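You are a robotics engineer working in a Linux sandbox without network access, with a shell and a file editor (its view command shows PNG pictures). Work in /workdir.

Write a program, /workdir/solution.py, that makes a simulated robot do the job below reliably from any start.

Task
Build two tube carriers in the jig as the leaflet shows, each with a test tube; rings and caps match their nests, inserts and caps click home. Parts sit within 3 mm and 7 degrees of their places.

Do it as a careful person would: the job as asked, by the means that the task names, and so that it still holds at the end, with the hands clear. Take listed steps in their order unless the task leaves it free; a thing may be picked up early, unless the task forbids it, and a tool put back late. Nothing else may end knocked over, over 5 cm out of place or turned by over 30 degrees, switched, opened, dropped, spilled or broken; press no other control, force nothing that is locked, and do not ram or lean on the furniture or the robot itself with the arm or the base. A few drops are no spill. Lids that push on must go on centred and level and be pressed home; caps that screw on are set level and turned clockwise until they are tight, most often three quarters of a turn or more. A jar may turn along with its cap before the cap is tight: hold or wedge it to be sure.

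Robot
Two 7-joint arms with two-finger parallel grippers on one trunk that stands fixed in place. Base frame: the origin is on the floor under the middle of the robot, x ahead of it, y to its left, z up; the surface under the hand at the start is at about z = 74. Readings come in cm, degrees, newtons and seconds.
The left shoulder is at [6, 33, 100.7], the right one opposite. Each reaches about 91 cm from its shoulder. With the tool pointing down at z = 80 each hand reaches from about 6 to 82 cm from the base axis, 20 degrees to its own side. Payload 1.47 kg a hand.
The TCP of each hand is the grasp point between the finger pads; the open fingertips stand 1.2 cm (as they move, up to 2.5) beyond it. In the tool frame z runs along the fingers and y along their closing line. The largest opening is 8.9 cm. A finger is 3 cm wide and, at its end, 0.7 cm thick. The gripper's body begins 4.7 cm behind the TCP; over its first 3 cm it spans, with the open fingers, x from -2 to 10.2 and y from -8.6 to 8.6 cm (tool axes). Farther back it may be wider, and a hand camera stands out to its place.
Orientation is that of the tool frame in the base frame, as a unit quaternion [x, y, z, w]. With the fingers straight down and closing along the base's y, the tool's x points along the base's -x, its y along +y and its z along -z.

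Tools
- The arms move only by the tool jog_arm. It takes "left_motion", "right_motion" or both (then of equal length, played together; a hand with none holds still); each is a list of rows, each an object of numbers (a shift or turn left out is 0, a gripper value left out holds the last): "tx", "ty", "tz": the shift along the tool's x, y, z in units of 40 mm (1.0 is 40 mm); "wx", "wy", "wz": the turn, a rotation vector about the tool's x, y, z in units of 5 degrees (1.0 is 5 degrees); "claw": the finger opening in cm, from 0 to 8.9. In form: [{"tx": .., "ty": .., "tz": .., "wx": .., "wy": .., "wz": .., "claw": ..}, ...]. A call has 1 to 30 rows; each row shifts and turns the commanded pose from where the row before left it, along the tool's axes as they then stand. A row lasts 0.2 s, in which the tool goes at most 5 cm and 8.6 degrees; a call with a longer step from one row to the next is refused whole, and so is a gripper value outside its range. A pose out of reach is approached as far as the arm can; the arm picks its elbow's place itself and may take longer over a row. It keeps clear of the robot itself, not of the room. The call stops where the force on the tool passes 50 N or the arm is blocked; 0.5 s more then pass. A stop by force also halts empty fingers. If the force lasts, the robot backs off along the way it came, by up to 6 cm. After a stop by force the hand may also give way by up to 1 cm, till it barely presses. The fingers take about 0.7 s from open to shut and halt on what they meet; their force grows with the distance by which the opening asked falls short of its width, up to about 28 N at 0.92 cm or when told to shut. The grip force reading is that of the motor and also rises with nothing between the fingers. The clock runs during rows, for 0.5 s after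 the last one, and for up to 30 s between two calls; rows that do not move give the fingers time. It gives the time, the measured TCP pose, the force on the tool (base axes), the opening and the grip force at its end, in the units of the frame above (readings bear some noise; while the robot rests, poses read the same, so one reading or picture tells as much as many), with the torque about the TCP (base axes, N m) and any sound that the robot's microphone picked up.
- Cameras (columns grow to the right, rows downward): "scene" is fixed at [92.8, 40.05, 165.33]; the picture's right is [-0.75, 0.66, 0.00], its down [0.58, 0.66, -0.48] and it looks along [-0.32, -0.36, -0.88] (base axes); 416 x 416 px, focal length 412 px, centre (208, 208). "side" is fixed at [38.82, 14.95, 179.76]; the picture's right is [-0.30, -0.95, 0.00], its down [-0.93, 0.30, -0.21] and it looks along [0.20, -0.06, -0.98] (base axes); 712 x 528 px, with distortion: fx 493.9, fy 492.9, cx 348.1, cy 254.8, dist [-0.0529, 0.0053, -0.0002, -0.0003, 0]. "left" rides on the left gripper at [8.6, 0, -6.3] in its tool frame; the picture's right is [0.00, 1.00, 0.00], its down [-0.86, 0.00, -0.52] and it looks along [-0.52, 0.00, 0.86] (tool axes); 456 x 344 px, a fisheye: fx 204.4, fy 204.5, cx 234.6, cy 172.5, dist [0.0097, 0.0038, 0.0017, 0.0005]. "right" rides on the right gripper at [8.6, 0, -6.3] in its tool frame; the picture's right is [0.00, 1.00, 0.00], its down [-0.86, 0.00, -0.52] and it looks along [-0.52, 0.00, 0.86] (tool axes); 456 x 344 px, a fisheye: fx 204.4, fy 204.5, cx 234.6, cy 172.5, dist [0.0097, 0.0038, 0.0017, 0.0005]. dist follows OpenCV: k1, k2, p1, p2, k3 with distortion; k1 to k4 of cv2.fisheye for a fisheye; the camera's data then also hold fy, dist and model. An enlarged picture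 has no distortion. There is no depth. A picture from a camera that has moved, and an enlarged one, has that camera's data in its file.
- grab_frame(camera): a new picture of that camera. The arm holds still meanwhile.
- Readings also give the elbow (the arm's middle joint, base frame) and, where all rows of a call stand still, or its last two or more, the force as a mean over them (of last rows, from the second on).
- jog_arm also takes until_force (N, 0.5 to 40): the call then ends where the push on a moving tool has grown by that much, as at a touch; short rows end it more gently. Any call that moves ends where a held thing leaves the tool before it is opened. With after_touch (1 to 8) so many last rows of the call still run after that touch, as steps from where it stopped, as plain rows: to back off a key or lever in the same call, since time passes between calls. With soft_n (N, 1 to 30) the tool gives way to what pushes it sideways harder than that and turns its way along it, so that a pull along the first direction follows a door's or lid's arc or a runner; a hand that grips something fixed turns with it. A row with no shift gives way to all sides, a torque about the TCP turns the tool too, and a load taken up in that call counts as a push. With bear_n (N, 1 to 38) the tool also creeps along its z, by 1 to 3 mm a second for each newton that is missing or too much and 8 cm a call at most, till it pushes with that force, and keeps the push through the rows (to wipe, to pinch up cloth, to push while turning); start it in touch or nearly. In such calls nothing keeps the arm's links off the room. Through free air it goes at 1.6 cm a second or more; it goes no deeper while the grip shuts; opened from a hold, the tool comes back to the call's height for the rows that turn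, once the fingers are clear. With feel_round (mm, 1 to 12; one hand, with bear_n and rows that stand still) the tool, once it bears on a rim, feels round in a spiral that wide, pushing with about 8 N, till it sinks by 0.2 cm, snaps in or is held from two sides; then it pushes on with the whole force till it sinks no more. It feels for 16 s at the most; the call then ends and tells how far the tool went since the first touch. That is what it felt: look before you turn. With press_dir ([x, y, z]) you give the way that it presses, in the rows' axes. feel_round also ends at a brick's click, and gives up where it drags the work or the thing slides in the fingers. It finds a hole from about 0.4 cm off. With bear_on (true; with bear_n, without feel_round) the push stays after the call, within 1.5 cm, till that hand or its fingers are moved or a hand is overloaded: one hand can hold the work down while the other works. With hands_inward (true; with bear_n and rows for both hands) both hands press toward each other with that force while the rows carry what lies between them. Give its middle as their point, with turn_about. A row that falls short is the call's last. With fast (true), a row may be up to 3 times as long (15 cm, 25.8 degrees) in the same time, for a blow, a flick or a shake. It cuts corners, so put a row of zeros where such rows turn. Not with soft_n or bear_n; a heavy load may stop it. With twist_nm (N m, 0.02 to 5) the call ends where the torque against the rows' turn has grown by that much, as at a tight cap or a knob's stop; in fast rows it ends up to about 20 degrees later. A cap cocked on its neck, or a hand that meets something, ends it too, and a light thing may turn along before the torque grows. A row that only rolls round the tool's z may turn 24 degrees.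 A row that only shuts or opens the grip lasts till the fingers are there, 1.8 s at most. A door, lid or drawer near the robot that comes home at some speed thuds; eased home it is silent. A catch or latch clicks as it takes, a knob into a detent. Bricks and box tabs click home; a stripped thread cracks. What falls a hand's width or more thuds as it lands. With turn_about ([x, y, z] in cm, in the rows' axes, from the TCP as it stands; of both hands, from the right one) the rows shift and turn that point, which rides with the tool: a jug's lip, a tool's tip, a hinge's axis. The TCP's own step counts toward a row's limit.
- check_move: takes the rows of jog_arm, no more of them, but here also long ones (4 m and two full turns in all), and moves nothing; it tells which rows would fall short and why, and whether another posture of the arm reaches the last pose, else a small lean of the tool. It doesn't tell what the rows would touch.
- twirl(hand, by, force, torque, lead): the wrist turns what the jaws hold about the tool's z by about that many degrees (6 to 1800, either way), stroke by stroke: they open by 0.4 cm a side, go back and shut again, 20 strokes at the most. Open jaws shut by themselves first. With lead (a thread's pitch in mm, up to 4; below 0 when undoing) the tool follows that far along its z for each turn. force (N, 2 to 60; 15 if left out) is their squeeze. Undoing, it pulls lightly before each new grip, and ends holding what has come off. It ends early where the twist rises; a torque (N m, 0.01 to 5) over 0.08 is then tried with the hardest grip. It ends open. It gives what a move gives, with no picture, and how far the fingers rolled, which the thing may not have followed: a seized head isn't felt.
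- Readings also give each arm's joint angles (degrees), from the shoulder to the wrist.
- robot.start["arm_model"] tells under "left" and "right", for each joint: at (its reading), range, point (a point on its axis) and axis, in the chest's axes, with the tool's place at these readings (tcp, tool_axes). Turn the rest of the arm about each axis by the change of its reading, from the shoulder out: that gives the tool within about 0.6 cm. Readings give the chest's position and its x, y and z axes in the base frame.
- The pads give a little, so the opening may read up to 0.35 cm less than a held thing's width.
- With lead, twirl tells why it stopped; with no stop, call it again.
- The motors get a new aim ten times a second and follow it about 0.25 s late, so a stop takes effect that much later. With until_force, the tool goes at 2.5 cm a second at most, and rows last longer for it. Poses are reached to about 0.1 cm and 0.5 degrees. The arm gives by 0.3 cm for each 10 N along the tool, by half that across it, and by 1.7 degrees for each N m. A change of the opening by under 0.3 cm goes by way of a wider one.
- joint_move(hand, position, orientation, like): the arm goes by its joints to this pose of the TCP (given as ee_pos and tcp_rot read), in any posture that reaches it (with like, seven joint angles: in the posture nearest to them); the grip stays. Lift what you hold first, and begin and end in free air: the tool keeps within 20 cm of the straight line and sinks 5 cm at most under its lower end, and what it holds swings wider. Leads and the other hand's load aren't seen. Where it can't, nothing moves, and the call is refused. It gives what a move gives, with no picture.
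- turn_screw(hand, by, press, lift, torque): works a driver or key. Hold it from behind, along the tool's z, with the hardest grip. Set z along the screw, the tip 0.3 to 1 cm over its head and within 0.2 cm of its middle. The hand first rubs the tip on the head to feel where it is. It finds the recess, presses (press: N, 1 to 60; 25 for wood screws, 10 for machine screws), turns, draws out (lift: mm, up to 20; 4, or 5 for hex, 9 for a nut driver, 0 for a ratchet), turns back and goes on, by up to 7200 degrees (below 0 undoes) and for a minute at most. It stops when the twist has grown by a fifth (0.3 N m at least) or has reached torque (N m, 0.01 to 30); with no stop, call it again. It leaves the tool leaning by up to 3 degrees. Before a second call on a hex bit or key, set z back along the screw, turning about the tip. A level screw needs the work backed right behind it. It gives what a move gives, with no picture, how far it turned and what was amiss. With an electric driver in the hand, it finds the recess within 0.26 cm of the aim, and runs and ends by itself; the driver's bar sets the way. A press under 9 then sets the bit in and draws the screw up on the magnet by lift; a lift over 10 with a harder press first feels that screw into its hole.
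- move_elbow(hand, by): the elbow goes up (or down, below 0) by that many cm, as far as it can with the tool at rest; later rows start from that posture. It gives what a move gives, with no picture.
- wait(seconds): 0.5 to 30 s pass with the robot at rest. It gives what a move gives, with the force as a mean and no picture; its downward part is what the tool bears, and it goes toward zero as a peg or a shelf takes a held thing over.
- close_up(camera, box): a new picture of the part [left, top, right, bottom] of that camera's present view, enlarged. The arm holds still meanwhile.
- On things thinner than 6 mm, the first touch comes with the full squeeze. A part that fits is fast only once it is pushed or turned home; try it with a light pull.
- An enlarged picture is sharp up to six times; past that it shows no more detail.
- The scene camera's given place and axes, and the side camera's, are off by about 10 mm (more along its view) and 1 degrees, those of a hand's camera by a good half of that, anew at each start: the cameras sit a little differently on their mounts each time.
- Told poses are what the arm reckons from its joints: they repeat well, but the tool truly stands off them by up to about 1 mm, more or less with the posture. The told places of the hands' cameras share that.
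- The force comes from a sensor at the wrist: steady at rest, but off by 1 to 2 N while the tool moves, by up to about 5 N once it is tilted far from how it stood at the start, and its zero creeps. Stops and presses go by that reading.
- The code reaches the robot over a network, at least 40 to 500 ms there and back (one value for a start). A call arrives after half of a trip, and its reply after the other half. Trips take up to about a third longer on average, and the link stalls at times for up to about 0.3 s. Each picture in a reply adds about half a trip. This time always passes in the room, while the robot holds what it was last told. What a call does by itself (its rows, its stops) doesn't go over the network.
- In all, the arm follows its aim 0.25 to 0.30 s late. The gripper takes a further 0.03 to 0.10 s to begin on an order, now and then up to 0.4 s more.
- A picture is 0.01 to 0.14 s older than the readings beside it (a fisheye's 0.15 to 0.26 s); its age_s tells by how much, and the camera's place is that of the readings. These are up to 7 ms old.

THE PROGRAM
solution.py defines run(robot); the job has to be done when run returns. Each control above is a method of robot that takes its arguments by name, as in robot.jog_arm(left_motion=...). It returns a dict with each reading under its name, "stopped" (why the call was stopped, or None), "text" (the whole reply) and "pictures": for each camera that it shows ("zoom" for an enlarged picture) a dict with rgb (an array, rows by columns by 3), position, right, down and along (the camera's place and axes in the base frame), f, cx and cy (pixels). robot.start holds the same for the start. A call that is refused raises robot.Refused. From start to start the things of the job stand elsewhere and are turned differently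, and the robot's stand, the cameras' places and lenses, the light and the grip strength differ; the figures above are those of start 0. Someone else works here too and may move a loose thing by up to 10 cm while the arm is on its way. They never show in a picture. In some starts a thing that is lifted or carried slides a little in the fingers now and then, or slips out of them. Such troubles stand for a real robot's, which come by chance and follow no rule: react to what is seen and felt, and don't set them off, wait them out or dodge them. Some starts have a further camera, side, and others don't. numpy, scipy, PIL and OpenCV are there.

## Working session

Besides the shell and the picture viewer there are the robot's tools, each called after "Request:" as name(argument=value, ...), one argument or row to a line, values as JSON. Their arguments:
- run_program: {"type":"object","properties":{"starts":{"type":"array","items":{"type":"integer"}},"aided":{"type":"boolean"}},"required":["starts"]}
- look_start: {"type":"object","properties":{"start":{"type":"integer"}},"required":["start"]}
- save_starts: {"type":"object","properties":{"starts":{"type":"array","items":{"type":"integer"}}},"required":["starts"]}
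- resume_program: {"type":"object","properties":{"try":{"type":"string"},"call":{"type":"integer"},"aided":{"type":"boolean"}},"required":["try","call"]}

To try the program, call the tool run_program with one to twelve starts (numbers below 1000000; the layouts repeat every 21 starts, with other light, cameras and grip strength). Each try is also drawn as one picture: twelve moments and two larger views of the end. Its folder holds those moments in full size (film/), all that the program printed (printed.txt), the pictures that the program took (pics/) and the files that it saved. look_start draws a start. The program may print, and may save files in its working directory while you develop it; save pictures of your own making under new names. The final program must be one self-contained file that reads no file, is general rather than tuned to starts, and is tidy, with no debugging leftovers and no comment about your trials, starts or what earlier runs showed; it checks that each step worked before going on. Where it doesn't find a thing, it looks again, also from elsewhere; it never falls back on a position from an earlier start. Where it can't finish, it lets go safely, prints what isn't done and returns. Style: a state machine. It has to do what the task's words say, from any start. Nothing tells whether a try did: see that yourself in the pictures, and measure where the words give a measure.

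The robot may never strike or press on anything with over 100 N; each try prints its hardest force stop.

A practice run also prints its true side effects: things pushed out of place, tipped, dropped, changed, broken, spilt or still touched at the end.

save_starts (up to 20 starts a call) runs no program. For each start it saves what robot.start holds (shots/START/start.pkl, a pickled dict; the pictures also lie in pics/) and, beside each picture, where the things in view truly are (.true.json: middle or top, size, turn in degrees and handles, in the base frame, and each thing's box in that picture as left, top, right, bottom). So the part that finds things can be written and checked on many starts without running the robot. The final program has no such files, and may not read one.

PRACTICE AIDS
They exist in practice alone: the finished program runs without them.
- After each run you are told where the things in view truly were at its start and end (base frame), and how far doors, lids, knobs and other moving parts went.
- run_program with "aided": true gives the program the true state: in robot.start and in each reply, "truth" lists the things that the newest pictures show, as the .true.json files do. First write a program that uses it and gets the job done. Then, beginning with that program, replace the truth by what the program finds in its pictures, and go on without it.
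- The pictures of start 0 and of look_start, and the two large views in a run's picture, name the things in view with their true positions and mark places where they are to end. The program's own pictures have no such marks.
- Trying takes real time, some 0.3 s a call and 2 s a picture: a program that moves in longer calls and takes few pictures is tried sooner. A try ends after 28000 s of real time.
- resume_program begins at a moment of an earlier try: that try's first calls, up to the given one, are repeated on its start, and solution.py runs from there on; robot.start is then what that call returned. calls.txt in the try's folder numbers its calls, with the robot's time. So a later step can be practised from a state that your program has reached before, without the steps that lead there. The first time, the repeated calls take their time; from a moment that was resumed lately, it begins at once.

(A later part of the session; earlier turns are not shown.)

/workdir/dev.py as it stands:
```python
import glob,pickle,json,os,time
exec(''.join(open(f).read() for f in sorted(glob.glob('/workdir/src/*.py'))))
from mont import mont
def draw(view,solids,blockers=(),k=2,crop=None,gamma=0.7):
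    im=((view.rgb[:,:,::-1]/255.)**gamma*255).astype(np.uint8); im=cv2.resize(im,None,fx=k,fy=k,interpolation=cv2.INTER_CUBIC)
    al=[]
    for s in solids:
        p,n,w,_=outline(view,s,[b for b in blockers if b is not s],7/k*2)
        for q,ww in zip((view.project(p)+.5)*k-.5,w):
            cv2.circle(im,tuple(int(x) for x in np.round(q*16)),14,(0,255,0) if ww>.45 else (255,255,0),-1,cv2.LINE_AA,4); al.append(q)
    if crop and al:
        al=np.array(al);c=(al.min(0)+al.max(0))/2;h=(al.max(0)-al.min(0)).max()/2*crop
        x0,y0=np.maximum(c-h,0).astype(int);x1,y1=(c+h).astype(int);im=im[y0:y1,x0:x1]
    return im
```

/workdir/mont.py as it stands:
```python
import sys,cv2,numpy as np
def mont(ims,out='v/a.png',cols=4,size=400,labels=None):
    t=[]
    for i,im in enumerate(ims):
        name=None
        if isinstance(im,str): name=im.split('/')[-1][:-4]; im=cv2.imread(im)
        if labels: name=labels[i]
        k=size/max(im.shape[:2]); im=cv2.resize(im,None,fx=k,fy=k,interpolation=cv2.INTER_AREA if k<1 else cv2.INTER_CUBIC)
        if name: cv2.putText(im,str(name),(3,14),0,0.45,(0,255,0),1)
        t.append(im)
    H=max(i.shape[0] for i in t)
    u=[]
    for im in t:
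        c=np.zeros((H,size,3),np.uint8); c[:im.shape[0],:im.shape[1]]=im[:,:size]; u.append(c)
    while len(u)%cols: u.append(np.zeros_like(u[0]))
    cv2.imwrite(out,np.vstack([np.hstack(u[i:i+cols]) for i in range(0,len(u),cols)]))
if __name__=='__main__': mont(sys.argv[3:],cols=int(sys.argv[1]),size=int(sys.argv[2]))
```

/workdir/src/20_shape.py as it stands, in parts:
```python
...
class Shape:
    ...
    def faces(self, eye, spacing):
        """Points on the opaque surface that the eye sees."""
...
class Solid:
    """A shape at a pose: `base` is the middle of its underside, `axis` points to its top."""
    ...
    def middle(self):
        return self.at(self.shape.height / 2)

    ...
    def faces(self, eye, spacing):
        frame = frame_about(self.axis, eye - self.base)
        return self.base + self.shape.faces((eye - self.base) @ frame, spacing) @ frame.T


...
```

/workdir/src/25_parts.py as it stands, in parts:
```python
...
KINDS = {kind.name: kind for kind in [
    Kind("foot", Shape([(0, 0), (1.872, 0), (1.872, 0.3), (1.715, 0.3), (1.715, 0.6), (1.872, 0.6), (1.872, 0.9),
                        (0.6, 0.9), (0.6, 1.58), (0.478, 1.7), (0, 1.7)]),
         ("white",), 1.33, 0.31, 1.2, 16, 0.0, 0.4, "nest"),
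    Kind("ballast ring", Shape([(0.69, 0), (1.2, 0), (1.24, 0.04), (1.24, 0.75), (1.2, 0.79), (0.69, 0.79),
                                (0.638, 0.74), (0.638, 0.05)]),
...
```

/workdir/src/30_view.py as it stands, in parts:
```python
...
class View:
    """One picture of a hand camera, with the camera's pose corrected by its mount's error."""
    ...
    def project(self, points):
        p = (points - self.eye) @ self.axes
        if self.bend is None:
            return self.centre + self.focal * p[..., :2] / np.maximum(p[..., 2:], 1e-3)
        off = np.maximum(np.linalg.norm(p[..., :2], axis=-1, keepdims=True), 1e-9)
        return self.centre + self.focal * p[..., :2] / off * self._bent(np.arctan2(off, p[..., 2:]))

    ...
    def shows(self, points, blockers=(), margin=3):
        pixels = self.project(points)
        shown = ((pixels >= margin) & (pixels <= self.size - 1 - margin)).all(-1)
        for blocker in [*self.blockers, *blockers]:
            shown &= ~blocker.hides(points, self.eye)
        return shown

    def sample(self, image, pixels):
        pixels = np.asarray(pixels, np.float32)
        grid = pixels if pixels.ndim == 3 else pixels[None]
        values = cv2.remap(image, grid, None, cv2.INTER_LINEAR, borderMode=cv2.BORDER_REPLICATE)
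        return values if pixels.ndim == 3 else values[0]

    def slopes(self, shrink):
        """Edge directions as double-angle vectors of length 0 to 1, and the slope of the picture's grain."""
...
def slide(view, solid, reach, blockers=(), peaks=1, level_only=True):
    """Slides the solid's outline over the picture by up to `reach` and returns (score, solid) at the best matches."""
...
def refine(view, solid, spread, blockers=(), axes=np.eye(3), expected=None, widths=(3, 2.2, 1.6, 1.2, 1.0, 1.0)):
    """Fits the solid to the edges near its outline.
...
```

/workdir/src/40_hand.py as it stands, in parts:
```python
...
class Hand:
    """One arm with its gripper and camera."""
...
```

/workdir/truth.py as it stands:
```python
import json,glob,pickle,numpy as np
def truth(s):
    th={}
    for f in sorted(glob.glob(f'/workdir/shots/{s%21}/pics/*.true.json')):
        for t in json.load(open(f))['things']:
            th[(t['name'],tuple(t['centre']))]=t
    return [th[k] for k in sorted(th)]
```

Request:
run_program(
  starts=[22,44,67,89,111,134,160,183,204,228],
)

```text
start 22: the program ran to its end; ended at 16 s after 12 calls; force stops 0; side effects: none; picture: runs/008_start22/film.png
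truly, at the start (base frame, cm): carrier jig middle [50.2, 11.4, 75.0], turned 2.0 degrees; carrier foot middle [59.6, 28.6, 75.3], turned -156.0 degrees; ballast ring middle [43.0, 2.7, 74.4], turned -160.0 degrees; carrier body middle [69.9, 54.7, 75.8], turned 69.0 degrees; marker ring middle [64.2, -21.8, 74.9], turned 11.0 degrees; empty test tube middle [65.7, -2.9, 77.8], turned 176.0 degrees; carrier foot middle [68.3, 32.9, 75.3], turned 165.0 degrees; ballast ring middle [87.0, 38.5, 74.4], turned 143.0 degrees; carrier body middle [66.1, 47.7, 75.8], turned -19.0 degrees; marker ring middle [71.0, -36.4, 74.5], turned 35.0 degrees; empty test tube middle [72.3, 0.7, 77.8], turned 8.0 degrees; carrier insert middle [57.0, -18.5, 76.2], turned -171.0 degrees; test tube cap middle [43.8, -2.9, 74.8], turned 18.0 degrees; carrier insert middle [81.0, -23.2, 75.8], turned -164.0 degrees; test tube cap middle [51.7, -31.5, 74.8], turned 169.0 degrees; ring and tube tray middle [62.5, -15.5, 75.4], turned -90.0 degrees
truly, at the end (base frame, cm): carrier jig middle [50.2, 11.4, 75.0], turned 2.0 degrees; carrier foot middle [59.6, 28.6, 75.3], turned -156.0 degrees; ballast ring middle [43.0, 2.7, 74.4], turned -160.0 degrees; carrier body middle [69.9, 54.7, 75.8], turned 69.0 degrees; marker ring middle [64.2, -21.8, 74.9], turned 11.0 degrees; empty test tube middle [65.7, -2.9, 77.8], turned 176.0 degrees; carrier foot middle [68.3, 32.9, 75.3], turned 165.0 degrees; ballast ring middle [87.0, 38.5, 74.4], turned 143.0 degrees; carrier body middle [66.1, 47.7, 75.8], turned -19.0 degrees; marker ring middle [71.0, -36.4, 74.5], turned 35.0 degrees; empty test tube middle [72.3, 0.7, 77.8], turned 8.0 degrees; carrier insert middle [57.0, -18.5, 76.2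], turned -171.0 degrees; test tube cap middle [43.8, -2.9, 74.8], turned 18.0 degrees; carrier insert middle [81.0, -23.2, 75.8], turned -164.0 degrees; test tube cap middle [51.7, -31.5, 74.8], turned 169.0 degrees; carrier parts tray middle [62.5, 29.5, 74.5], turned -90.0 degrees

start 44: the program ran to its end; ended at 19 s after 12 calls; force stops 0; side effects: none; picture: runs/008_start44/film.png
truly, at the start (base frame, cm): carrier jig middle [61.7, -3.4, 75.0], turned 120.0 degrees; carrier foot middle [58.4, 41.0, 74.9], turned 49.0 degrees; ballast ring middle [61.3, 16.5, 74.8], turned 78.0 degrees; carrier body middle [33.3, 15.4, 75.8], turned -125.0 degrees; marker ring middle [53.0, -23.2, 74.9], turned -1.0 degrees; empty test tube middle [47.4, -15.6, 77.8], turned -154.0 degrees; carrier foot middle [56.2, 27.6, 75.3], turned 3.0 degrees; ballast ring middle [51.6, 12.4, 74.8], turned 121.0 degrees; carrier body middle [39.9, 33.0, 75.8], turned -110.0 degrees; marker ring middle [42.1, 7.1, 74.5], turned -158.0 degrees; empty test tube middle [70.8, -38.8, 77.8], turned 37.0 degrees; carrier insert middle [52.7, -17.6, 76.2], turned -64.0 degrees; test tube cap middle [43.8, -34.5, 74.8], turned 168.0 degrees; carrier insert middle [64.7, -28.8, 76.2], turned 153.0 degrees; test tube cap middle [73.3, -34.6, 74.8], turned 38.0 degrees; carrier parts tray middle [57.5, 19.5, 74.5], turned -90.0 degrees
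truly, at the end (base frame, cm): carrier jig middle [61.7, -3.4, 75.0], turned 120.0 degrees; carrier foot middle [58.4, 41.0, 74.9], turned 49.0 degrees; ballast ring middle [61.3, 16.5, 74.8], turned 78.0 degrees; carrier body middle [33.3, 15.4, 75.8], turned -125.0 degrees; marker ring middle [53.0, -23.2, 74.9], turned -1.0 degrees; empty test tube middle [47.4, -15.6, 77.8], turned -154.0 degrees; carrier foot middle [56.2, 27.6, 75.3], turned 3.0 degrees; ballast ring middle [51.6, 12.4, 74.8], turned 121.0 degrees; carrier body middle [39.9, 33.0, 75.8], turned -110.0 degrees; marker ring middle [42.1, 7.1, 74.5], turned -158.0 degrees; empty test tube middle [70.8, -38.8, 77.8], turned 37.0 degrees; carrier insert middle [52.7, -17.6, 76.2], turned -64.0 degrees; test tube cap middle [43.8, -34.5, 74.8], turned 168.0 degrees; carrier insert middle [64.7, -28.8, 76.2], turned 153.0 degrees; test tube cap middle [73.3, -34.6, 74.8], turned 38.0 degrees; carrier parts tray middle [57.5, 19.5, 74.5], turned -90.0 degrees

start 67: the program ran to its end; ended at 15 s after 12 calls; force stops 0; side effects: none; picture: runs/008_start67/film.png
truly, at the start (base frame, cm): carrier jig middle [57.5, -3.0, 75.0], turned -90.0 degrees; carrier foot middle [37.8, 5.9, 74.9], turned -4.0 degrees; ballast ring middle [54.0, 12.5, 74.8], turned -127.0 degrees; carrier body middle [60.4, 13.5, 76.2], turned 24.0 degrees; marker ring middle [56.7, -43.6, 74.5], turned -17.0 degrees; empty test tube middle [48.9, -30.1, 78.2], turned 10.0 degrees; carrier foot middle [52.4, 19.9, 75.3], turned -164.0 degrees; ballast ring middle [38.5, -2.9, 74.4], turned 177.0 degrees; carrier body middle [49.8, 36.6, 75.8], turned 173.0 degrees; marker ring middle [65.5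, -2.8, 74.5], turned -90.0 degrees; empty test tube middle [66.1, -7.2, 77.8], turned 170.0 degrees; carrier insert middle [50.6, -37.0, 75.8], turned 143.0 degrees; test tube cap middle [65.1, -37.4, 74.8], turned -41.0 degrees; carrier insert middle [52.7, -30.2, 76.2], turned -134.0 degrees; test tube cap middle [81.9, -30.2, 74.8], turned 172.0 degrees; carrier parts tray middle [57.5, 19.5, 74.5], turned -90.0 degrees
truly, at the end (base frame, cm): carrier jig middle [57.5, -3.0, 75.0], turned -90.0 degrees; carrier foot middle [37.8, 5.9, 74.9], turned -4.0 degrees; ballast ring middle [54.0, 12.5, 74.8], turned -127.0 degrees; carrier body middle [60.4, 13.5, 76.2], turned 24.0 degrees; marker ring middle [56.7, -43.6, 74.5], turned -17.0 degrees; empty test tube middle [48.9, -30.1, 78.2], turned 10.0 degrees; carrier foot middle [52.4, 19.9, 75.3], turned -164.0 degrees; ballast ring middle [38.5, -2.9, 74.4], turned 177.0 degrees; carrier body middle [49.8, 36.6, 75.8], turned 173.0 degrees; marker ring middle [65.5, -2.8, 74.5], turned -90.0 degrees; empty test tube middle [66.1, -7.2, 77.8], turned 170.0 degrees; carrier insert middle [50.6, -37.0, 75.8], turned 143.0 degrees; test tube cap middle [65.1, -37.4, 74.8], turned -41.0 degrees; carrier insert middle [52.7, -30.2, 76.2], turned -134.0 degrees; test tube cap middle [81.9, -30.2, 74.8], turned 172.0 degrees; carrier parts tray middle [57.5, 19.5, 74.5], turned -90.0 degrees

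start 89: the program ran to its end; ended at 20 s after 12 calls; force stops 0; side effects: none; picture: runs/008_start89/film.png
truly, at the start (base frame, cm): carrier jig middle [67.5, 2.0, 75.0], turned -90.0 degrees; carrier foot middle [76.4, 22.3, 75.3], turned 43.0 degrees; ballast ring middle [44.3, 15.6, 74.4], turned -94.0 degrees; carrier body middle [70.5, 42.7, 75.8], turned 61.0 degrees; marker ring middle [47.7, 6.0, 74.5], turned -107.0 degrees; empty test tube middle [50.3, -13.4, 77.8], turned -176.0 degrees; carrier foot middle [51.9, 38.3, 74.9], turned -120.0 degrees; ballast ring middle [54.3, 26.2, 74.4], turned 149.0 degrees; carrier body middle [48.0, -1.4, 75.8], turned 63.0 degrees; marker ring middle [64.5, -13.7, 74.9], turned -90.0 degrees; empty test tube middle [68.4, -18.4, 78.2], turned 45.0 degrees; carrier insert middle [78.4, 7.8, 75.8], turned 115.0 degrees; test tube cap middle [53.0, -28.0, 74.8], turned 46.0 degrees; carrier insert middle [75.5, -0.1, 75.8], turned -62.0 degrees; test tube cap middle [53.2, 10.5, 74.8], turned -113.0 degrees; ring and tube tray middle [67.5, -20.5, 75.4], turned -90.0 degrees
truly, at the end (base frame, cm): carrier jig middle [67.5, 2.0, 75.0], turned -90.0 degrees; carrier foot middle [76.4, 22.3, 75.3], turned 43.0 degrees; ballast ring middle [44.3, 15.6, 74.4], turned -94.0 degrees; carrier body middle [70.5, 42.7, 75.8], turned 61.0 degrees; marker ring middle [47.7, 6.0, 74.5], turned -107.0 degrees; empty test tube middle [50.3, -13.4, 77.8], turned -176.0 degrees; carrier foot middle [51.9, 38.3, 74.9], turned -120.0 degrees; ballast ring middle [54.3, 26.2, 74.4], turned 149.0 degrees; carrier body middle [48.0, -1.4, 75.8], turned 63.0 degrees; marker ring middle [64.5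, -13.7, 74.9], turned -90.0 degrees; empty test tube middle [68.4, -18.4, 78.2], turned 45.0 degrees; carrier insert middle [78.4, 7.8, 75.8], turned 115.0 degrees; test tube cap middle [53.0, -28.0, 74.8], turned 46.0 degrees; carrier insert middle [75.5, -0.1, 75.8], turned -62.0 degrees; test tube cap middle [53.2, 10.5, 74.8], turned -113.0 degrees

start 111: the program ran to its end; ended at 14 s after 12 calls; force stops 0; side effects: none; picture: runs/008_start111/film.png
truly, at the start (base frame, cm): carrier jig middle [59.4, -2.5, 75.0], turned -101.0 degrees; carrier foot middle [50.7, 20.1, 75.3], turned -104.0 degrees; ballast ring middle [68.2, -3.3, 74.4], turned 12.0 degrees; carrier body middle [44.9, 49.1, 75.8], turned -1.0 degrees; marker ring middle [48.7, 1.7, 74.5], turned 105.0 degrees; empty test tube middle [62.8, -20.6, 78.2], turned -83.0 degrees; carrier foot middle [52.5, 33.7, 74.9], turned -37.0 degrees; ballast ring middle [52.5, 26.4, 74.8], turned 135.0 degrees; carrier body middle [76.4, 31.2, 75.8], turned -167.0 degrees; marker ring middle [36.5, -23.0, 74.5], turned 147.0 degrees; empty test tube middle [71.7, -32.7, 77.8], turned -3.0 degrees; carrier insert middle [59.8, -31.0, 76.2], turned -61.0 degrees; test tube cap middle [50.3, -10.8, 74.8], turned -29.0 degrees; carrier insert middle [52.3, -17.9, 76.2], turned 60.0 degrees; test tube cap middle [49.2, -33.6, 75.2], turned -164.0 degrees; carrier parts tray middle [57.5, 19.5, 74.5], turned -90.0 degrees
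truly, at the end (base frame, cm): carrier jig middle [59.4, -2.5, 75.0], turned -101.0 degrees; carrier foot middle [50.7, 20.1, 75.3], turned -104.0 degrees; ballast ring middle [68.2, -3.3, 74.4], turned 12.0 degrees; carrier body middle [44.9, 49.1, 75.8], turned -1.0 degrees; marker ring middle [48.7, 1.7, 74.5], turned 105.0 degrees; empty test tube middle [62.8, -20.6, 78.2], turned -83.0 degrees; carrier foot middle [52.5, 33.7, 74.9], turned -37.0 degrees; ballast ring middle [52.5, 26.4, 74.8], turned 135.0 degrees; carrier body middle [76.4, 31.2, 75.8], turned -167.0 degrees; marker ring middle [36.5, -23.0, 74.5], turned 147.0 degrees; empty test tube middle [71.7, -32.7, 77.8], turned -3.0 degrees; carrier insert middle [59.8, -31.0, 76.2], turned -61.0 degrees; test tube cap middle [50.3, -10.8, 74.8], turned -29.0 degrees; carrier insert middle [52.3, -17.9, 76.2], turned 60.0 degrees; test tube cap middle [49.2, -33.6, 75.2], turned -164.0 degrees; carrier parts tray middle [57.5, 19.5, 74.5], turned -90.0 degrees

start 134: the program ran to its end; ended at 16 s after 12 calls; force stops 0; side effects: none; picture: runs/008_start134/film.png
truly, at the start (base frame, cm): carrier jig middle [64.5, -0.6, 75.0], turned 40.0 degrees; carrier foot middle [63.4, 21.0, 75.3], turned -65.0 degrees; ballast ring middle [48.5, 32.0, 74.4], turned -168.0 degrees; carrier body middle [88.9, 27.4, 75.8], turned 61.0 degrees; marker ring middle [81.4, -37.0, 74.5], turned 105.0 degrees; empty test tube middle [46.1, -2.5, 77.8], turned -166.0 degrees; carrier foot middle [46.8, 7.0, 74.9], turned 91.0 degrees; ballast ring middle [52.0, 42.3, 74.4], turned -155.0 degrees; carrier body middle [83.5, 39.5, 75.8], turned -12.0 degrees; marker ring middle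 [74.9, -33.3, 74.5], turned -124.0 degrees; empty test tube middle [48.3, -23.9, 77.8], turned -87.0 degrees; carrier insert middle [47.9, -37.1, 75.8], turned -50.0 degrees; test tube cap middle [59.7, -26.0, 75.2], turned 31.0 degrees; carrier insert middle [69.3, -11.7, 75.8], turned -107.0 degrees; test tube cap middle [44.0, -25.5, 74.8], turned 122.0 degrees; carrier parts tray middle [62.5, 19.5, 74.5], turned -90.0 degrees
truly, at the end (base frame, cm): carrier jig middle [64.5, -0.6, 75.0], turned 40.0 degrees; carrier foot middle [63.4, 21.0, 75.3], turned -65.0 degrees; ballast ring middle [48.5, 32.0, 74.4], turned -168.0 degrees; carrier body middle [88.9, 27.4, 75.8], turned 61.0 degrees; marker ring middle [81.4, -37.0, 74.5], turned 105.0 degrees; empty test tube middle [46.1, -2.5, 77.8], turned -166.0 degrees; carrier foot middle [46.8, 7.0, 74.9], turned 91.0 degrees; ballast ring middle [52.0, 42.3, 74.4], turned -155.0 degrees; carrier body middle [83.5, 39.5, 75.8], turned -12.0 degrees; marker ring middle [74.9, -33.3, 74.5], turned -124.0 degrees; empty test tube middle [48.3, -23.9, 77.8], turned -87.0 degrees; carrier insert middle [47.9, -37.1, 75.8], turned -50.0 degrees; test tube cap middle [59.7, -26.0, 75.2], turned 31.0 degrees; carrier insert middle [69.3, -11.7, 75.8], turned -107.0 degrees; test tube cap middle [44.0, -25.5, 74.8], turned 122.0 degrees; carrier parts tray middle [62.5, 19.5, 74.5], turned -90.0 degrees

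start 160: the program ran to its end; ended at 18 s after 12 calls; force stops 0; side effects: none; picture: runs/008_start160/film.png
truly, at the start (base frame, cm): carrier jig middle [57.5, -8.0, 75.0], turned -90.0 degrees; carrier foot middle [42.6, 21.3, 74.9], turned 61.0 degrees; ballast ring middle [56.7, 14.2, 74.8], turned -90.0 degrees; carrier body middle [36.3, 17.7, 75.8], turned 7.0 degrees; marker ring middle [51.7, -33.0, 74.9], turned -76.0 degrees; empty test tube middle [40.1, -25.9, 77.8], turned -167.0 degrees; carrier foot middle [54.3, 22.8, 75.3], turned -24.0 degrees; ballast ring middle [53.3, 28.8, 74.4], turned -7.0 degrees; carrier body middle [40.0, -1.8, 75.8], turned 59.0 degrees; marker ring middle [44.6, -25.7, 74.5], turned 171.0 degrees; empty test tube middle [56.7, -40.0, 78.2], turned 41.0 degrees; carrier insert middle [42.9, -18.9, 75.8], turned 108.0 degrees; test tube cap middle [60.0, -37.2, 75.2], turned 3.0 degrees; carrier insert middle [43.3, -41.3, 75.8], turned -175.0 degrees; test tube cap middle [48.8, -7.8, 74.8], turned -158.0 degrees; ring and tube tray middle [57.5, -30.5, 75.4], turned -90.0 degrees
truly, at the end (base frame, cm): carrier jig middle [57.5, -8.0, 75.0], turned -90.0 degrees; carrier foot middle [42.6, 21.3, 74.9], turned 61.0 degrees; ballast ring middle [56.7, 14.2, 74.8], turned -90.0 degrees; carrier body middle [36.3, 17.7, 75.8], turned 7.0 degrees; marker ring middle [51.7, -33.0, 74.9], turned -76.0 degrees; empty test tube middle [40.1, -25.9, 77.8], turned -167.0 degrees; carrier foot middle [54.3, 22.8, 75.3], turned -24.0 degrees; ballast ring middle [53.3, 28.8, 74.4], turned -7.0 degrees; carrier body middle [40.0, -1.8, 75.8], turned 59.0 degrees; marker ring middle [44.6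, -25.7, 74.5], turned 171.0 degrees; empty test tube middle [56.7, -40.0, 78.2], turned 41.0 degrees; carrier insert middle [42.9, -18.9, 75.8], turned 108.0 degrees; test tube cap middle [60.0, -37.2, 75.2], turned 3.0 degrees; carrier insert middle [43.3, -41.3, 75.8], turned -175.0 degrees; test tube cap middle [48.8, -7.8, 74.8], turned -158.0 degrees; carrier parts tray middle [57.5, 14.5, 74.5], turned -90.0 degrees

start 183: the program ran to its end; ended at 18 s after 12 calls; force stops 0; side effects: none; picture: runs/008_start183/film.png
truly, at the start (base frame, cm): carrier jig middle [52.3, -6.1, 75.0], turned -177.0 degrees; carrier foot middle [54.7, 33.6, 74.9], turned 52.0 degrees; ballast ring middle [34.2, 7.3, 74.4], turned 22.0 degrees; carrier body middle [50.6, 12.7, 76.2], turned -113.0 degrees; marker ring middle [41.7, -40.1, 74.5], turned -151.0 degrees; empty test tube middle [48.9, -18.1, 78.2], turned 41.0 degrees; carrier foot middle [59.1, 26.1, 75.3], turned 104.0 degrees; ballast ring middle [46.5, 27.3, 74.4], turned 161.0 degrees; carrier body middle [55.5, 19.2, 76.2], turned -26.0 degrees; marker ring middle [57.4, -39.4, 74.5], turned -66.0 degrees; empty test tube middle [57.4, -29.6, 78.2], turned 76.0 degrees; carrier insert middle [41.0, -22.5, 75.8], turned -178.0 degrees; test tube cap middle [63.2, -12.2, 74.8], turned 0.0 degrees; carrier insert middle [54.7, -18.7, 76.2], turned 145.0 degrees; test tube cap middle [68.4, -20.5, 74.8], turned 62.0 degrees; ring and tube tray middle [57.5, -25.5, 75.4], turned -90.0 degrees
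truly, at the end (base frame, cm): carrier jig middle [52.3, -6.1, 75.0], turned -177.0 degrees; carrier foot middle [54.7, 33.6, 74.9], turned 52.0 degrees; ballast ring middle [34.2, 7.3, 74.4], turned 22.0 degrees; carrier body middle [50.6, 12.7, 76.2], turned -113.0 degrees; marker ring middle [41.7, -40.1, 74.5], turned -151.0 degrees; empty test tube middle [48.9, -18.1, 78.2], turned 41.0 degrees; carrier foot middle [59.1, 26.1, 75.3], turned 104.0 degrees; ballast ring middle [46.5, 27.3, 74.4], turned 161.0 degrees; carrier body middle [55.5, 19.2, 76.2], turned -26.0 degrees; marker ring middle [57.4, -39.4, 74.5], turned -66.0 degrees; empty test tube middle [57.4, -29.6, 78.2], turned 76.0 degrees; carrier insert middle [41.0, -22.5, 75.8], turned -178.0 degrees; test tube cap middle [63.2, -12.2, 74.8], turned 0.0 degrees; carrier insert middle [54.7, -18.7, 76.2], turned 145.0 degrees; test tube cap middle [68.4, -20.5, 74.8], turned 62.0 degrees; carrier parts tray middle [57.5, 19.5, 74.5], turned -90.0 degrees

start 204: the program ran to its end; ended at 15 s after 12 calls; force stops 0; side effects: none; picture: runs/008_start204/film.png
truly, at the start (base frame, cm): carrier jig middle [52.3, -6.1, 75.0], turned -177.0 degrees; carrier foot middle [54.7, 33.6, 74.9], turned 52.0 degrees; ballast ring middle [34.2, 7.3, 74.4], turned 22.0 degrees; carrier body middle [50.6, 12.7, 76.2], turned -113.0 degrees; marker ring middle [41.7, -40.1, 74.5], turned -151.0 degrees; empty test tube middle [48.9, -18.1, 78.2], turned 41.0 degrees; carrier foot middle [59.1, 26.1, 75.3], turned 104.0 degrees; ballast ring middle [46.5, 27.3, 74.4], turned 161.0 degrees; carrier body middle [55.5, 19.2, 76.2], turned -26.0 degrees; marker ring middle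 [57.4, -39.4, 74.5], turned -66.0 degrees; empty test tube middle [57.4, -29.6, 78.2], turned 76.0 degrees; carrier insert middle [41.0, -22.5, 75.8], turned -178.0 degrees; test tube cap middle [63.2, -12.2, 74.8], turned 0.0 degrees; carrier insert middle [54.7, -18.7, 76.2], turned 145.0 degrees; test tube cap middle [68.4, -20.5, 74.8], turned 62.0 degrees; ring and tube tray middle [57.5, -25.5, 75.4], turned -90.0 degrees
truly, at the end (base frame, cm): carrier jig middle [52.3, -6.1, 75.0], turned -177.0 degrees; carrier foot middle [54.7, 33.6, 74.9], turned 52.0 degrees; ballast ring middle [34.2, 7.3, 74.4], turned 22.0 degrees; carrier body middle [50.6, 12.7, 76.2], turned -113.0 degrees; marker ring middle [41.7, -40.1, 74.5], turned -151.0 degrees; empty test tube middle [48.9, -18.1, 78.2], turned 41.0 degrees; carrier foot middle [59.1, 26.1, 75.3], turned 104.0 degrees; ballast ring middle [46.5, 27.3, 74.4], turned 161.0 degrees; carrier body middle [55.5, 19.2, 76.2], turned -26.0 degrees; marker ring middle [57.4, -39.4, 74.5], turned -66.0 degrees; empty test tube middle [57.4, -29.6, 78.2], turned 76.0 degrees; carrier insert middle [41.0, -22.5, 75.8], turned -178.0 degrees; test tube cap middle [63.2, -12.2, 74.8], turned 0.0 degrees; carrier insert middle [54.7, -18.7, 76.2], turned 145.0 degrees; test tube cap middle [68.4, -20.5, 74.8], turned 62.0 degrees; carrier parts tray middle [57.5, 19.5, 74.5], turned -90.0 degrees

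start 228: the program ran to its end; ended at 16 s after 12 calls; force stops 0; side effects: none; picture: runs/008_start228/film.png
truly, at the start (base frame, cm): carrier jig middle [62.5, -3.0, 75.0], turned -90.0 degrees; carrier foot middle [71.3, 3.5, 74.9], turned -50.0 degrees; ballast ring middle [60.4, 22.2, 74.8], turned -117.0 degrees; carrier body middle [70.0, 12.7, 76.2], turned 145.0 degrees; marker ring middle [73.4, -8.0, 74.5], turned -177.0 degrees; empty test tube middle [52.3, -25.0, 77.8], turned -95.0 degrees; carrier foot middle [64.9, 44.7, 74.9], turned 30.0 degrees; ballast ring middle [63.7, 37.9, 74.4], turned -157.0 degrees; carrier body middle [54.1, 1.7, 75.8], turned -174.0 degrees; marker ring middle [72.0, -42.0, 74.5], turned -77.0 degrees; empty test tube middle [38.2, -19.9, 77.8], turned 179.0 degrees; carrier insert middle [63.7, -31.0, 76.2], turned 117.0 degrees; test tube cap middle [72.8, -2.9, 74.8], turned 61.0 degrees; carrier insert middle [40.9, -24.0, 75.8], turned 90.0 degrees; test tube cap middle [72.1, -27.9, 75.2], turned -106.0 degrees; carrier parts tray middle [62.5, 19.5, 74.5], turned -90.0 degrees
truly, at the end (base frame, cm): carrier jig middle [62.5, -3.0, 75.0], turned -90.0 degrees; carrier foot middle [71.3, 3.5, 74.9], turned -50.0 degrees; ballast ring middle [60.4, 22.2, 74.8], turned -117.0 degrees; carrier body middle [70.0, 12.7, 76.2], turned 145.0 degrees; marker ring middle [73.4, -8.0, 74.5], turned -177.0 degrees; empty test tube middle [52.3, -25.0, 77.8], turned -95.0 degrees; carrier foot middle [64.9, 44.7, 74.9], turned 30.0 degrees; ballast ring middle [63.7, 37.9, 74.4], turned -157.0 degrees; carrier body middle [54.1, 1.7, 75.8], turned -174.0 degrees; marker ring middle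 [72.0, -42.0, 74.5], turned -77.0 degrees; empty test tube middle [38.2, -19.9, 77.8], turned 179.0 degrees; carrier insert middle [63.7, -31.0, 76.2], turned 117.0 degrees; test tube cap middle [72.8, -2.9, 74.8], turned 61.0 degrees; carrier insert middle [40.9, -24.0, 75.8], turned 90.0 degrees; test tube cap middle [72.1, -27.9, 75.2], turned -106.0 degrees; carrier parts tray middle [62.5, 19.5, 74.5], turned -90.0 degrees
```

```bash
cd /workdir; ls -d runs/*
```

```text
runs/002_start0
runs/003_start0
runs/004_start0
runs/005_start0
runs/006_start9
runs/007_start11
runs/008_start111
runs/008_start134
runs/008_start160
runs/008_start183
runs/008_start204
runs/008_start22
runs/008_start228
runs/008_start44
runs/008_start67
runs/008_start89
```

```bash
cd /workdir
cat > sdata.py <<'E'
from dev import *
from truth import truth
NAME={'ballast ring':'ballast ring','carrier body':'body','carrier foot':'foot','carrier insert':'insert','empty test tube':'tube','marker ring':'marker ring','test tube cap':'cap'}
def load(f,**k):
    p=json.load(open(f[:-4]+'.json'));p['rgb']=cv2.imread(f)[:,:,::-1];return View(p,**k)
RUNS=sorted(glob.glob('runs/007_*')+glob.glob('runs/008_*'))
def tiles(r): return [load(f) for f in sorted(glob.glob(r+'/pics/*zoom.png'))[:8]]
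def parts(r): return [(NAME[t['name']],np.array([*t['centre'][:2],max(t['foot_top_z'][0],74)]),t['tilt']) for t in truth(int(r.split('start')[1])) if t['name'] in NAME]
E
cat > t.py <<'E'
from sdata import *
st={};crops=[]
for r in RUNS:
    V=tiles(r)
    for i,v in enumerate(V):
        tab=np.median(np.concatenate([u.rgb[::4,::4].reshape(-1,3) for u in V[i%2::2]]),0)
        if i<2: print(r[5:],tab,round(v.slopes(1)[1],3),end=' | ' if i==0 else '\n')
        c=np.log((cv2.GaussianBlur(v.rgb,(0,0),.7)+6.)/(tab+6)).astype(np.float32)
        def add(k,pts):
            pts=pts[v.shows(pts)]
            if len(pts)<5: return
            q=v.sample(c,v.project(pts));f=np.column_stack([q[:,0]-q[:,2],q[:,1]-(q[:,0]+q[:,2])/2,q.mean(1)]);m=np.median(f,0)
            if k in('cap','marker ring'): k+=' y' if m[0]>.3 else ' b'
            st.setdefault(k,[]).append(m)
        for k,b,tilt in parts(r):
            s=Solid(KINDS[k].shape,b)
            if tilt or not v.shows(s.middle[None],margin=30)[0]: continue
            s=slide(v,s,1.0)[0][1];f=refine(v,s,[1,1,.05,.1,.1,.1],widths=(1.5,1,1));add(k,f.solid.faces(v.eye,.2))
            st.setdefault('q '+k,[]).append([f.quality,np.linalg.norm(f.solid.base-b),slide(v,f.solid,.2)[0][0]])
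            if k in('tube','ballast ring'): crops.append((f.quality,draw(v,[],k=1,gamma=1)[max(0,int(v.project(s.middle)[1])-40):,max(0,int(v.project(s.middle)[0])-40):][:80,:80]))
        for t in truth(int(r.split('start')[1])):
            if 'tray' in t['name']: add('tray',np.array([[t['centre'][0]+a,t['centre'][1]+b,74.4] for a in range(-6,7) for b in range(-6,7)]))
        for x in range(35,66,10):
            for y in (-58,-52,52,58): add('table',np.array([[x+a,y+b,74] for a in range(3) for b in range(3)]))
for k in sorted(st):
    a=np.array(st[k]);print(k.ljust(15),len(a),*[np.percentile(a[:,j],[0,10,50,90,100]).round(2) for j in range(3)])
crops.sort(key=lambda a:a[0]);mont([c for _,c in crops[:30]],cols=10,size=160,labels=[round(q,2) for q,_ in crops[:30]])
E
python3 t.py
```

```text
007_start11 [112. 126. 145.] 0.07 | 007_start11 [119. 128. 143.] 0.035
008_start111 [110. 115. 128.] 0.072 | 008_start111 [ 95. 107. 120.] 0.038
008_start134 [100. 112. 129.] 0.043 | 008_start134 [ 92. 103. 116.] 0.037
008_start160 [105. 109. 120.] 0.05 | 008_start160 [ 97. 101. 112.] 0.036
008_start183 [127. 125. 132.] 0.024 | 008_start183 [102. 105. 111.] 0.044
008_start204 [108. 119. 136.] 0.068 | 008_start204 [100. 105. 115.] 0.032
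008_start22 [119. 128. 143.] 0.026 | 008_start22 [117. 126. 141.] 0.041
008_start228 [110. 116. 124.] 0.061 | 008_start228 [ 95.  99. 104.] 0.058
008_start44 [78. 86. 97.] 0.049 | 008_start44 [83. 90. 98.] 0.071
008_start67 [ 91.  97. 112.] 0.029 | 008_start67 [ 97. 101. 113.] 0.034
008_start89 [102. 113. 129.] 0.033 | 008_start89 [100. 108. 124.] 0.032
ballast ring    36 [0.1  0.14 0.24 0.28 0.29] [-0.04 -0.04 -0.02  0.    0.03] [-0.7  -0.33  0.11  0.57  0.85]
body            28 [0.2  0.23 0.25 0.29 0.3 ] [-0.05 -0.05 -0.04 -0.03 -0.03] [-0.14 -0.11 -0.01  0.37  0.44]
cap b           15 [-0.78 -0.78 -0.67 -0.53 -0.38] [-0.04 -0.04 -0.02 -0.01 -0.01] [-0.49 -0.47 -0.26 -0.13  0.16]
cap y           18 [1.14 1.21 1.33 1.74 1.8 ] [0.29 0.29 0.34 0.51 0.54] [-0.54 -0.46 -0.13  0.21  0.23]
foot            36 [0.21 0.28 0.3  0.31 0.32] [-0.04 -0.04 -0.03 -0.02  0.  ] [0.4  0.44 0.49 0.56 0.57]
insert          30 [1.12 1.2  1.46 1.56 1.6 ] [-0.81 -0.78 -0.7  -0.53 -0.46] [-1.26 -1.09 -0.83 -0.26 -0.18]
marker ring b   16 [-0.65 -0.61 -0.55 -0.43 -0.29] [-0.06 -0.05 -0.04 -0.02 -0.02] [-0.94 -0.81 -0.64 -0.25 -0.23]
marker ring y   13 [0.82 0.84 1.08 1.58 1.65] [0.15 0.15 0.23 0.43 0.46] [-0.82 -0.68 -0.47  0.04  0.12]
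q ballast ring  36 [0.45 0.71 0.78 0.87 0.89] [0.04 0.16 0.54 1.19 1.49] [0.54 0.62 0.78 0.92 0.95]
q body          28 [0.37 0.61 0.67 0.74 0.76] [0.11 0.12 0.66 1.14 1.53] [0.54 0.73 0.81 0.86 0.94]
q cap           33 [0.55 0.59 0.77 0.83 0.89] [0.12 0.18 0.66 1.09 1.66] [0.64 0.75 0.82 0.87 0.9 ]
q foot          36 [0.41 0.54 0.6  0.7  0.79] [0.03 0.1  0.67 1.22 1.54] [0.67 0.71 0.79 0.85 0.88]
q insert        30 [0.65 0.68 0.73 0.83 0.87] [0.05 0.17 0.52 0.99 1.27] [0.64 0.76 0.84 0.87 0.88]
q marker ring   29 [0.49 0.58 0.68 0.74 0.78] [0.1  0.22 0.53 1.18 1.54] [0.69 0.76 0.83 0.89 0.91]
q tube          29 [0.54 0.64 0.75 0.84 0.87] [0.03 0.26 0.74 0.99 1.38] [0.42 0.48 0.62 0.7  0.76]
table           262 [-0.05 -0.03 -0.02 -0.    0.01] [-0.02 -0.01 -0.    0.01  0.02] [-0.19 -0.1   0.01  0.08  0.16]
tray            44 [0.17 0.18 0.2  0.22 0.23] [-0.06 -0.05 -0.04 -0.04 -0.04] [-0.57 -0.46 -0.34 -0.25 -0.11]
tube            28 [0.13 0.17 0.2  0.23 0.25] [-0.08 -0.07 -0.05 -0.04 -0.04] [-0.41 -0.31 -0.1   0.11  0.19]
```

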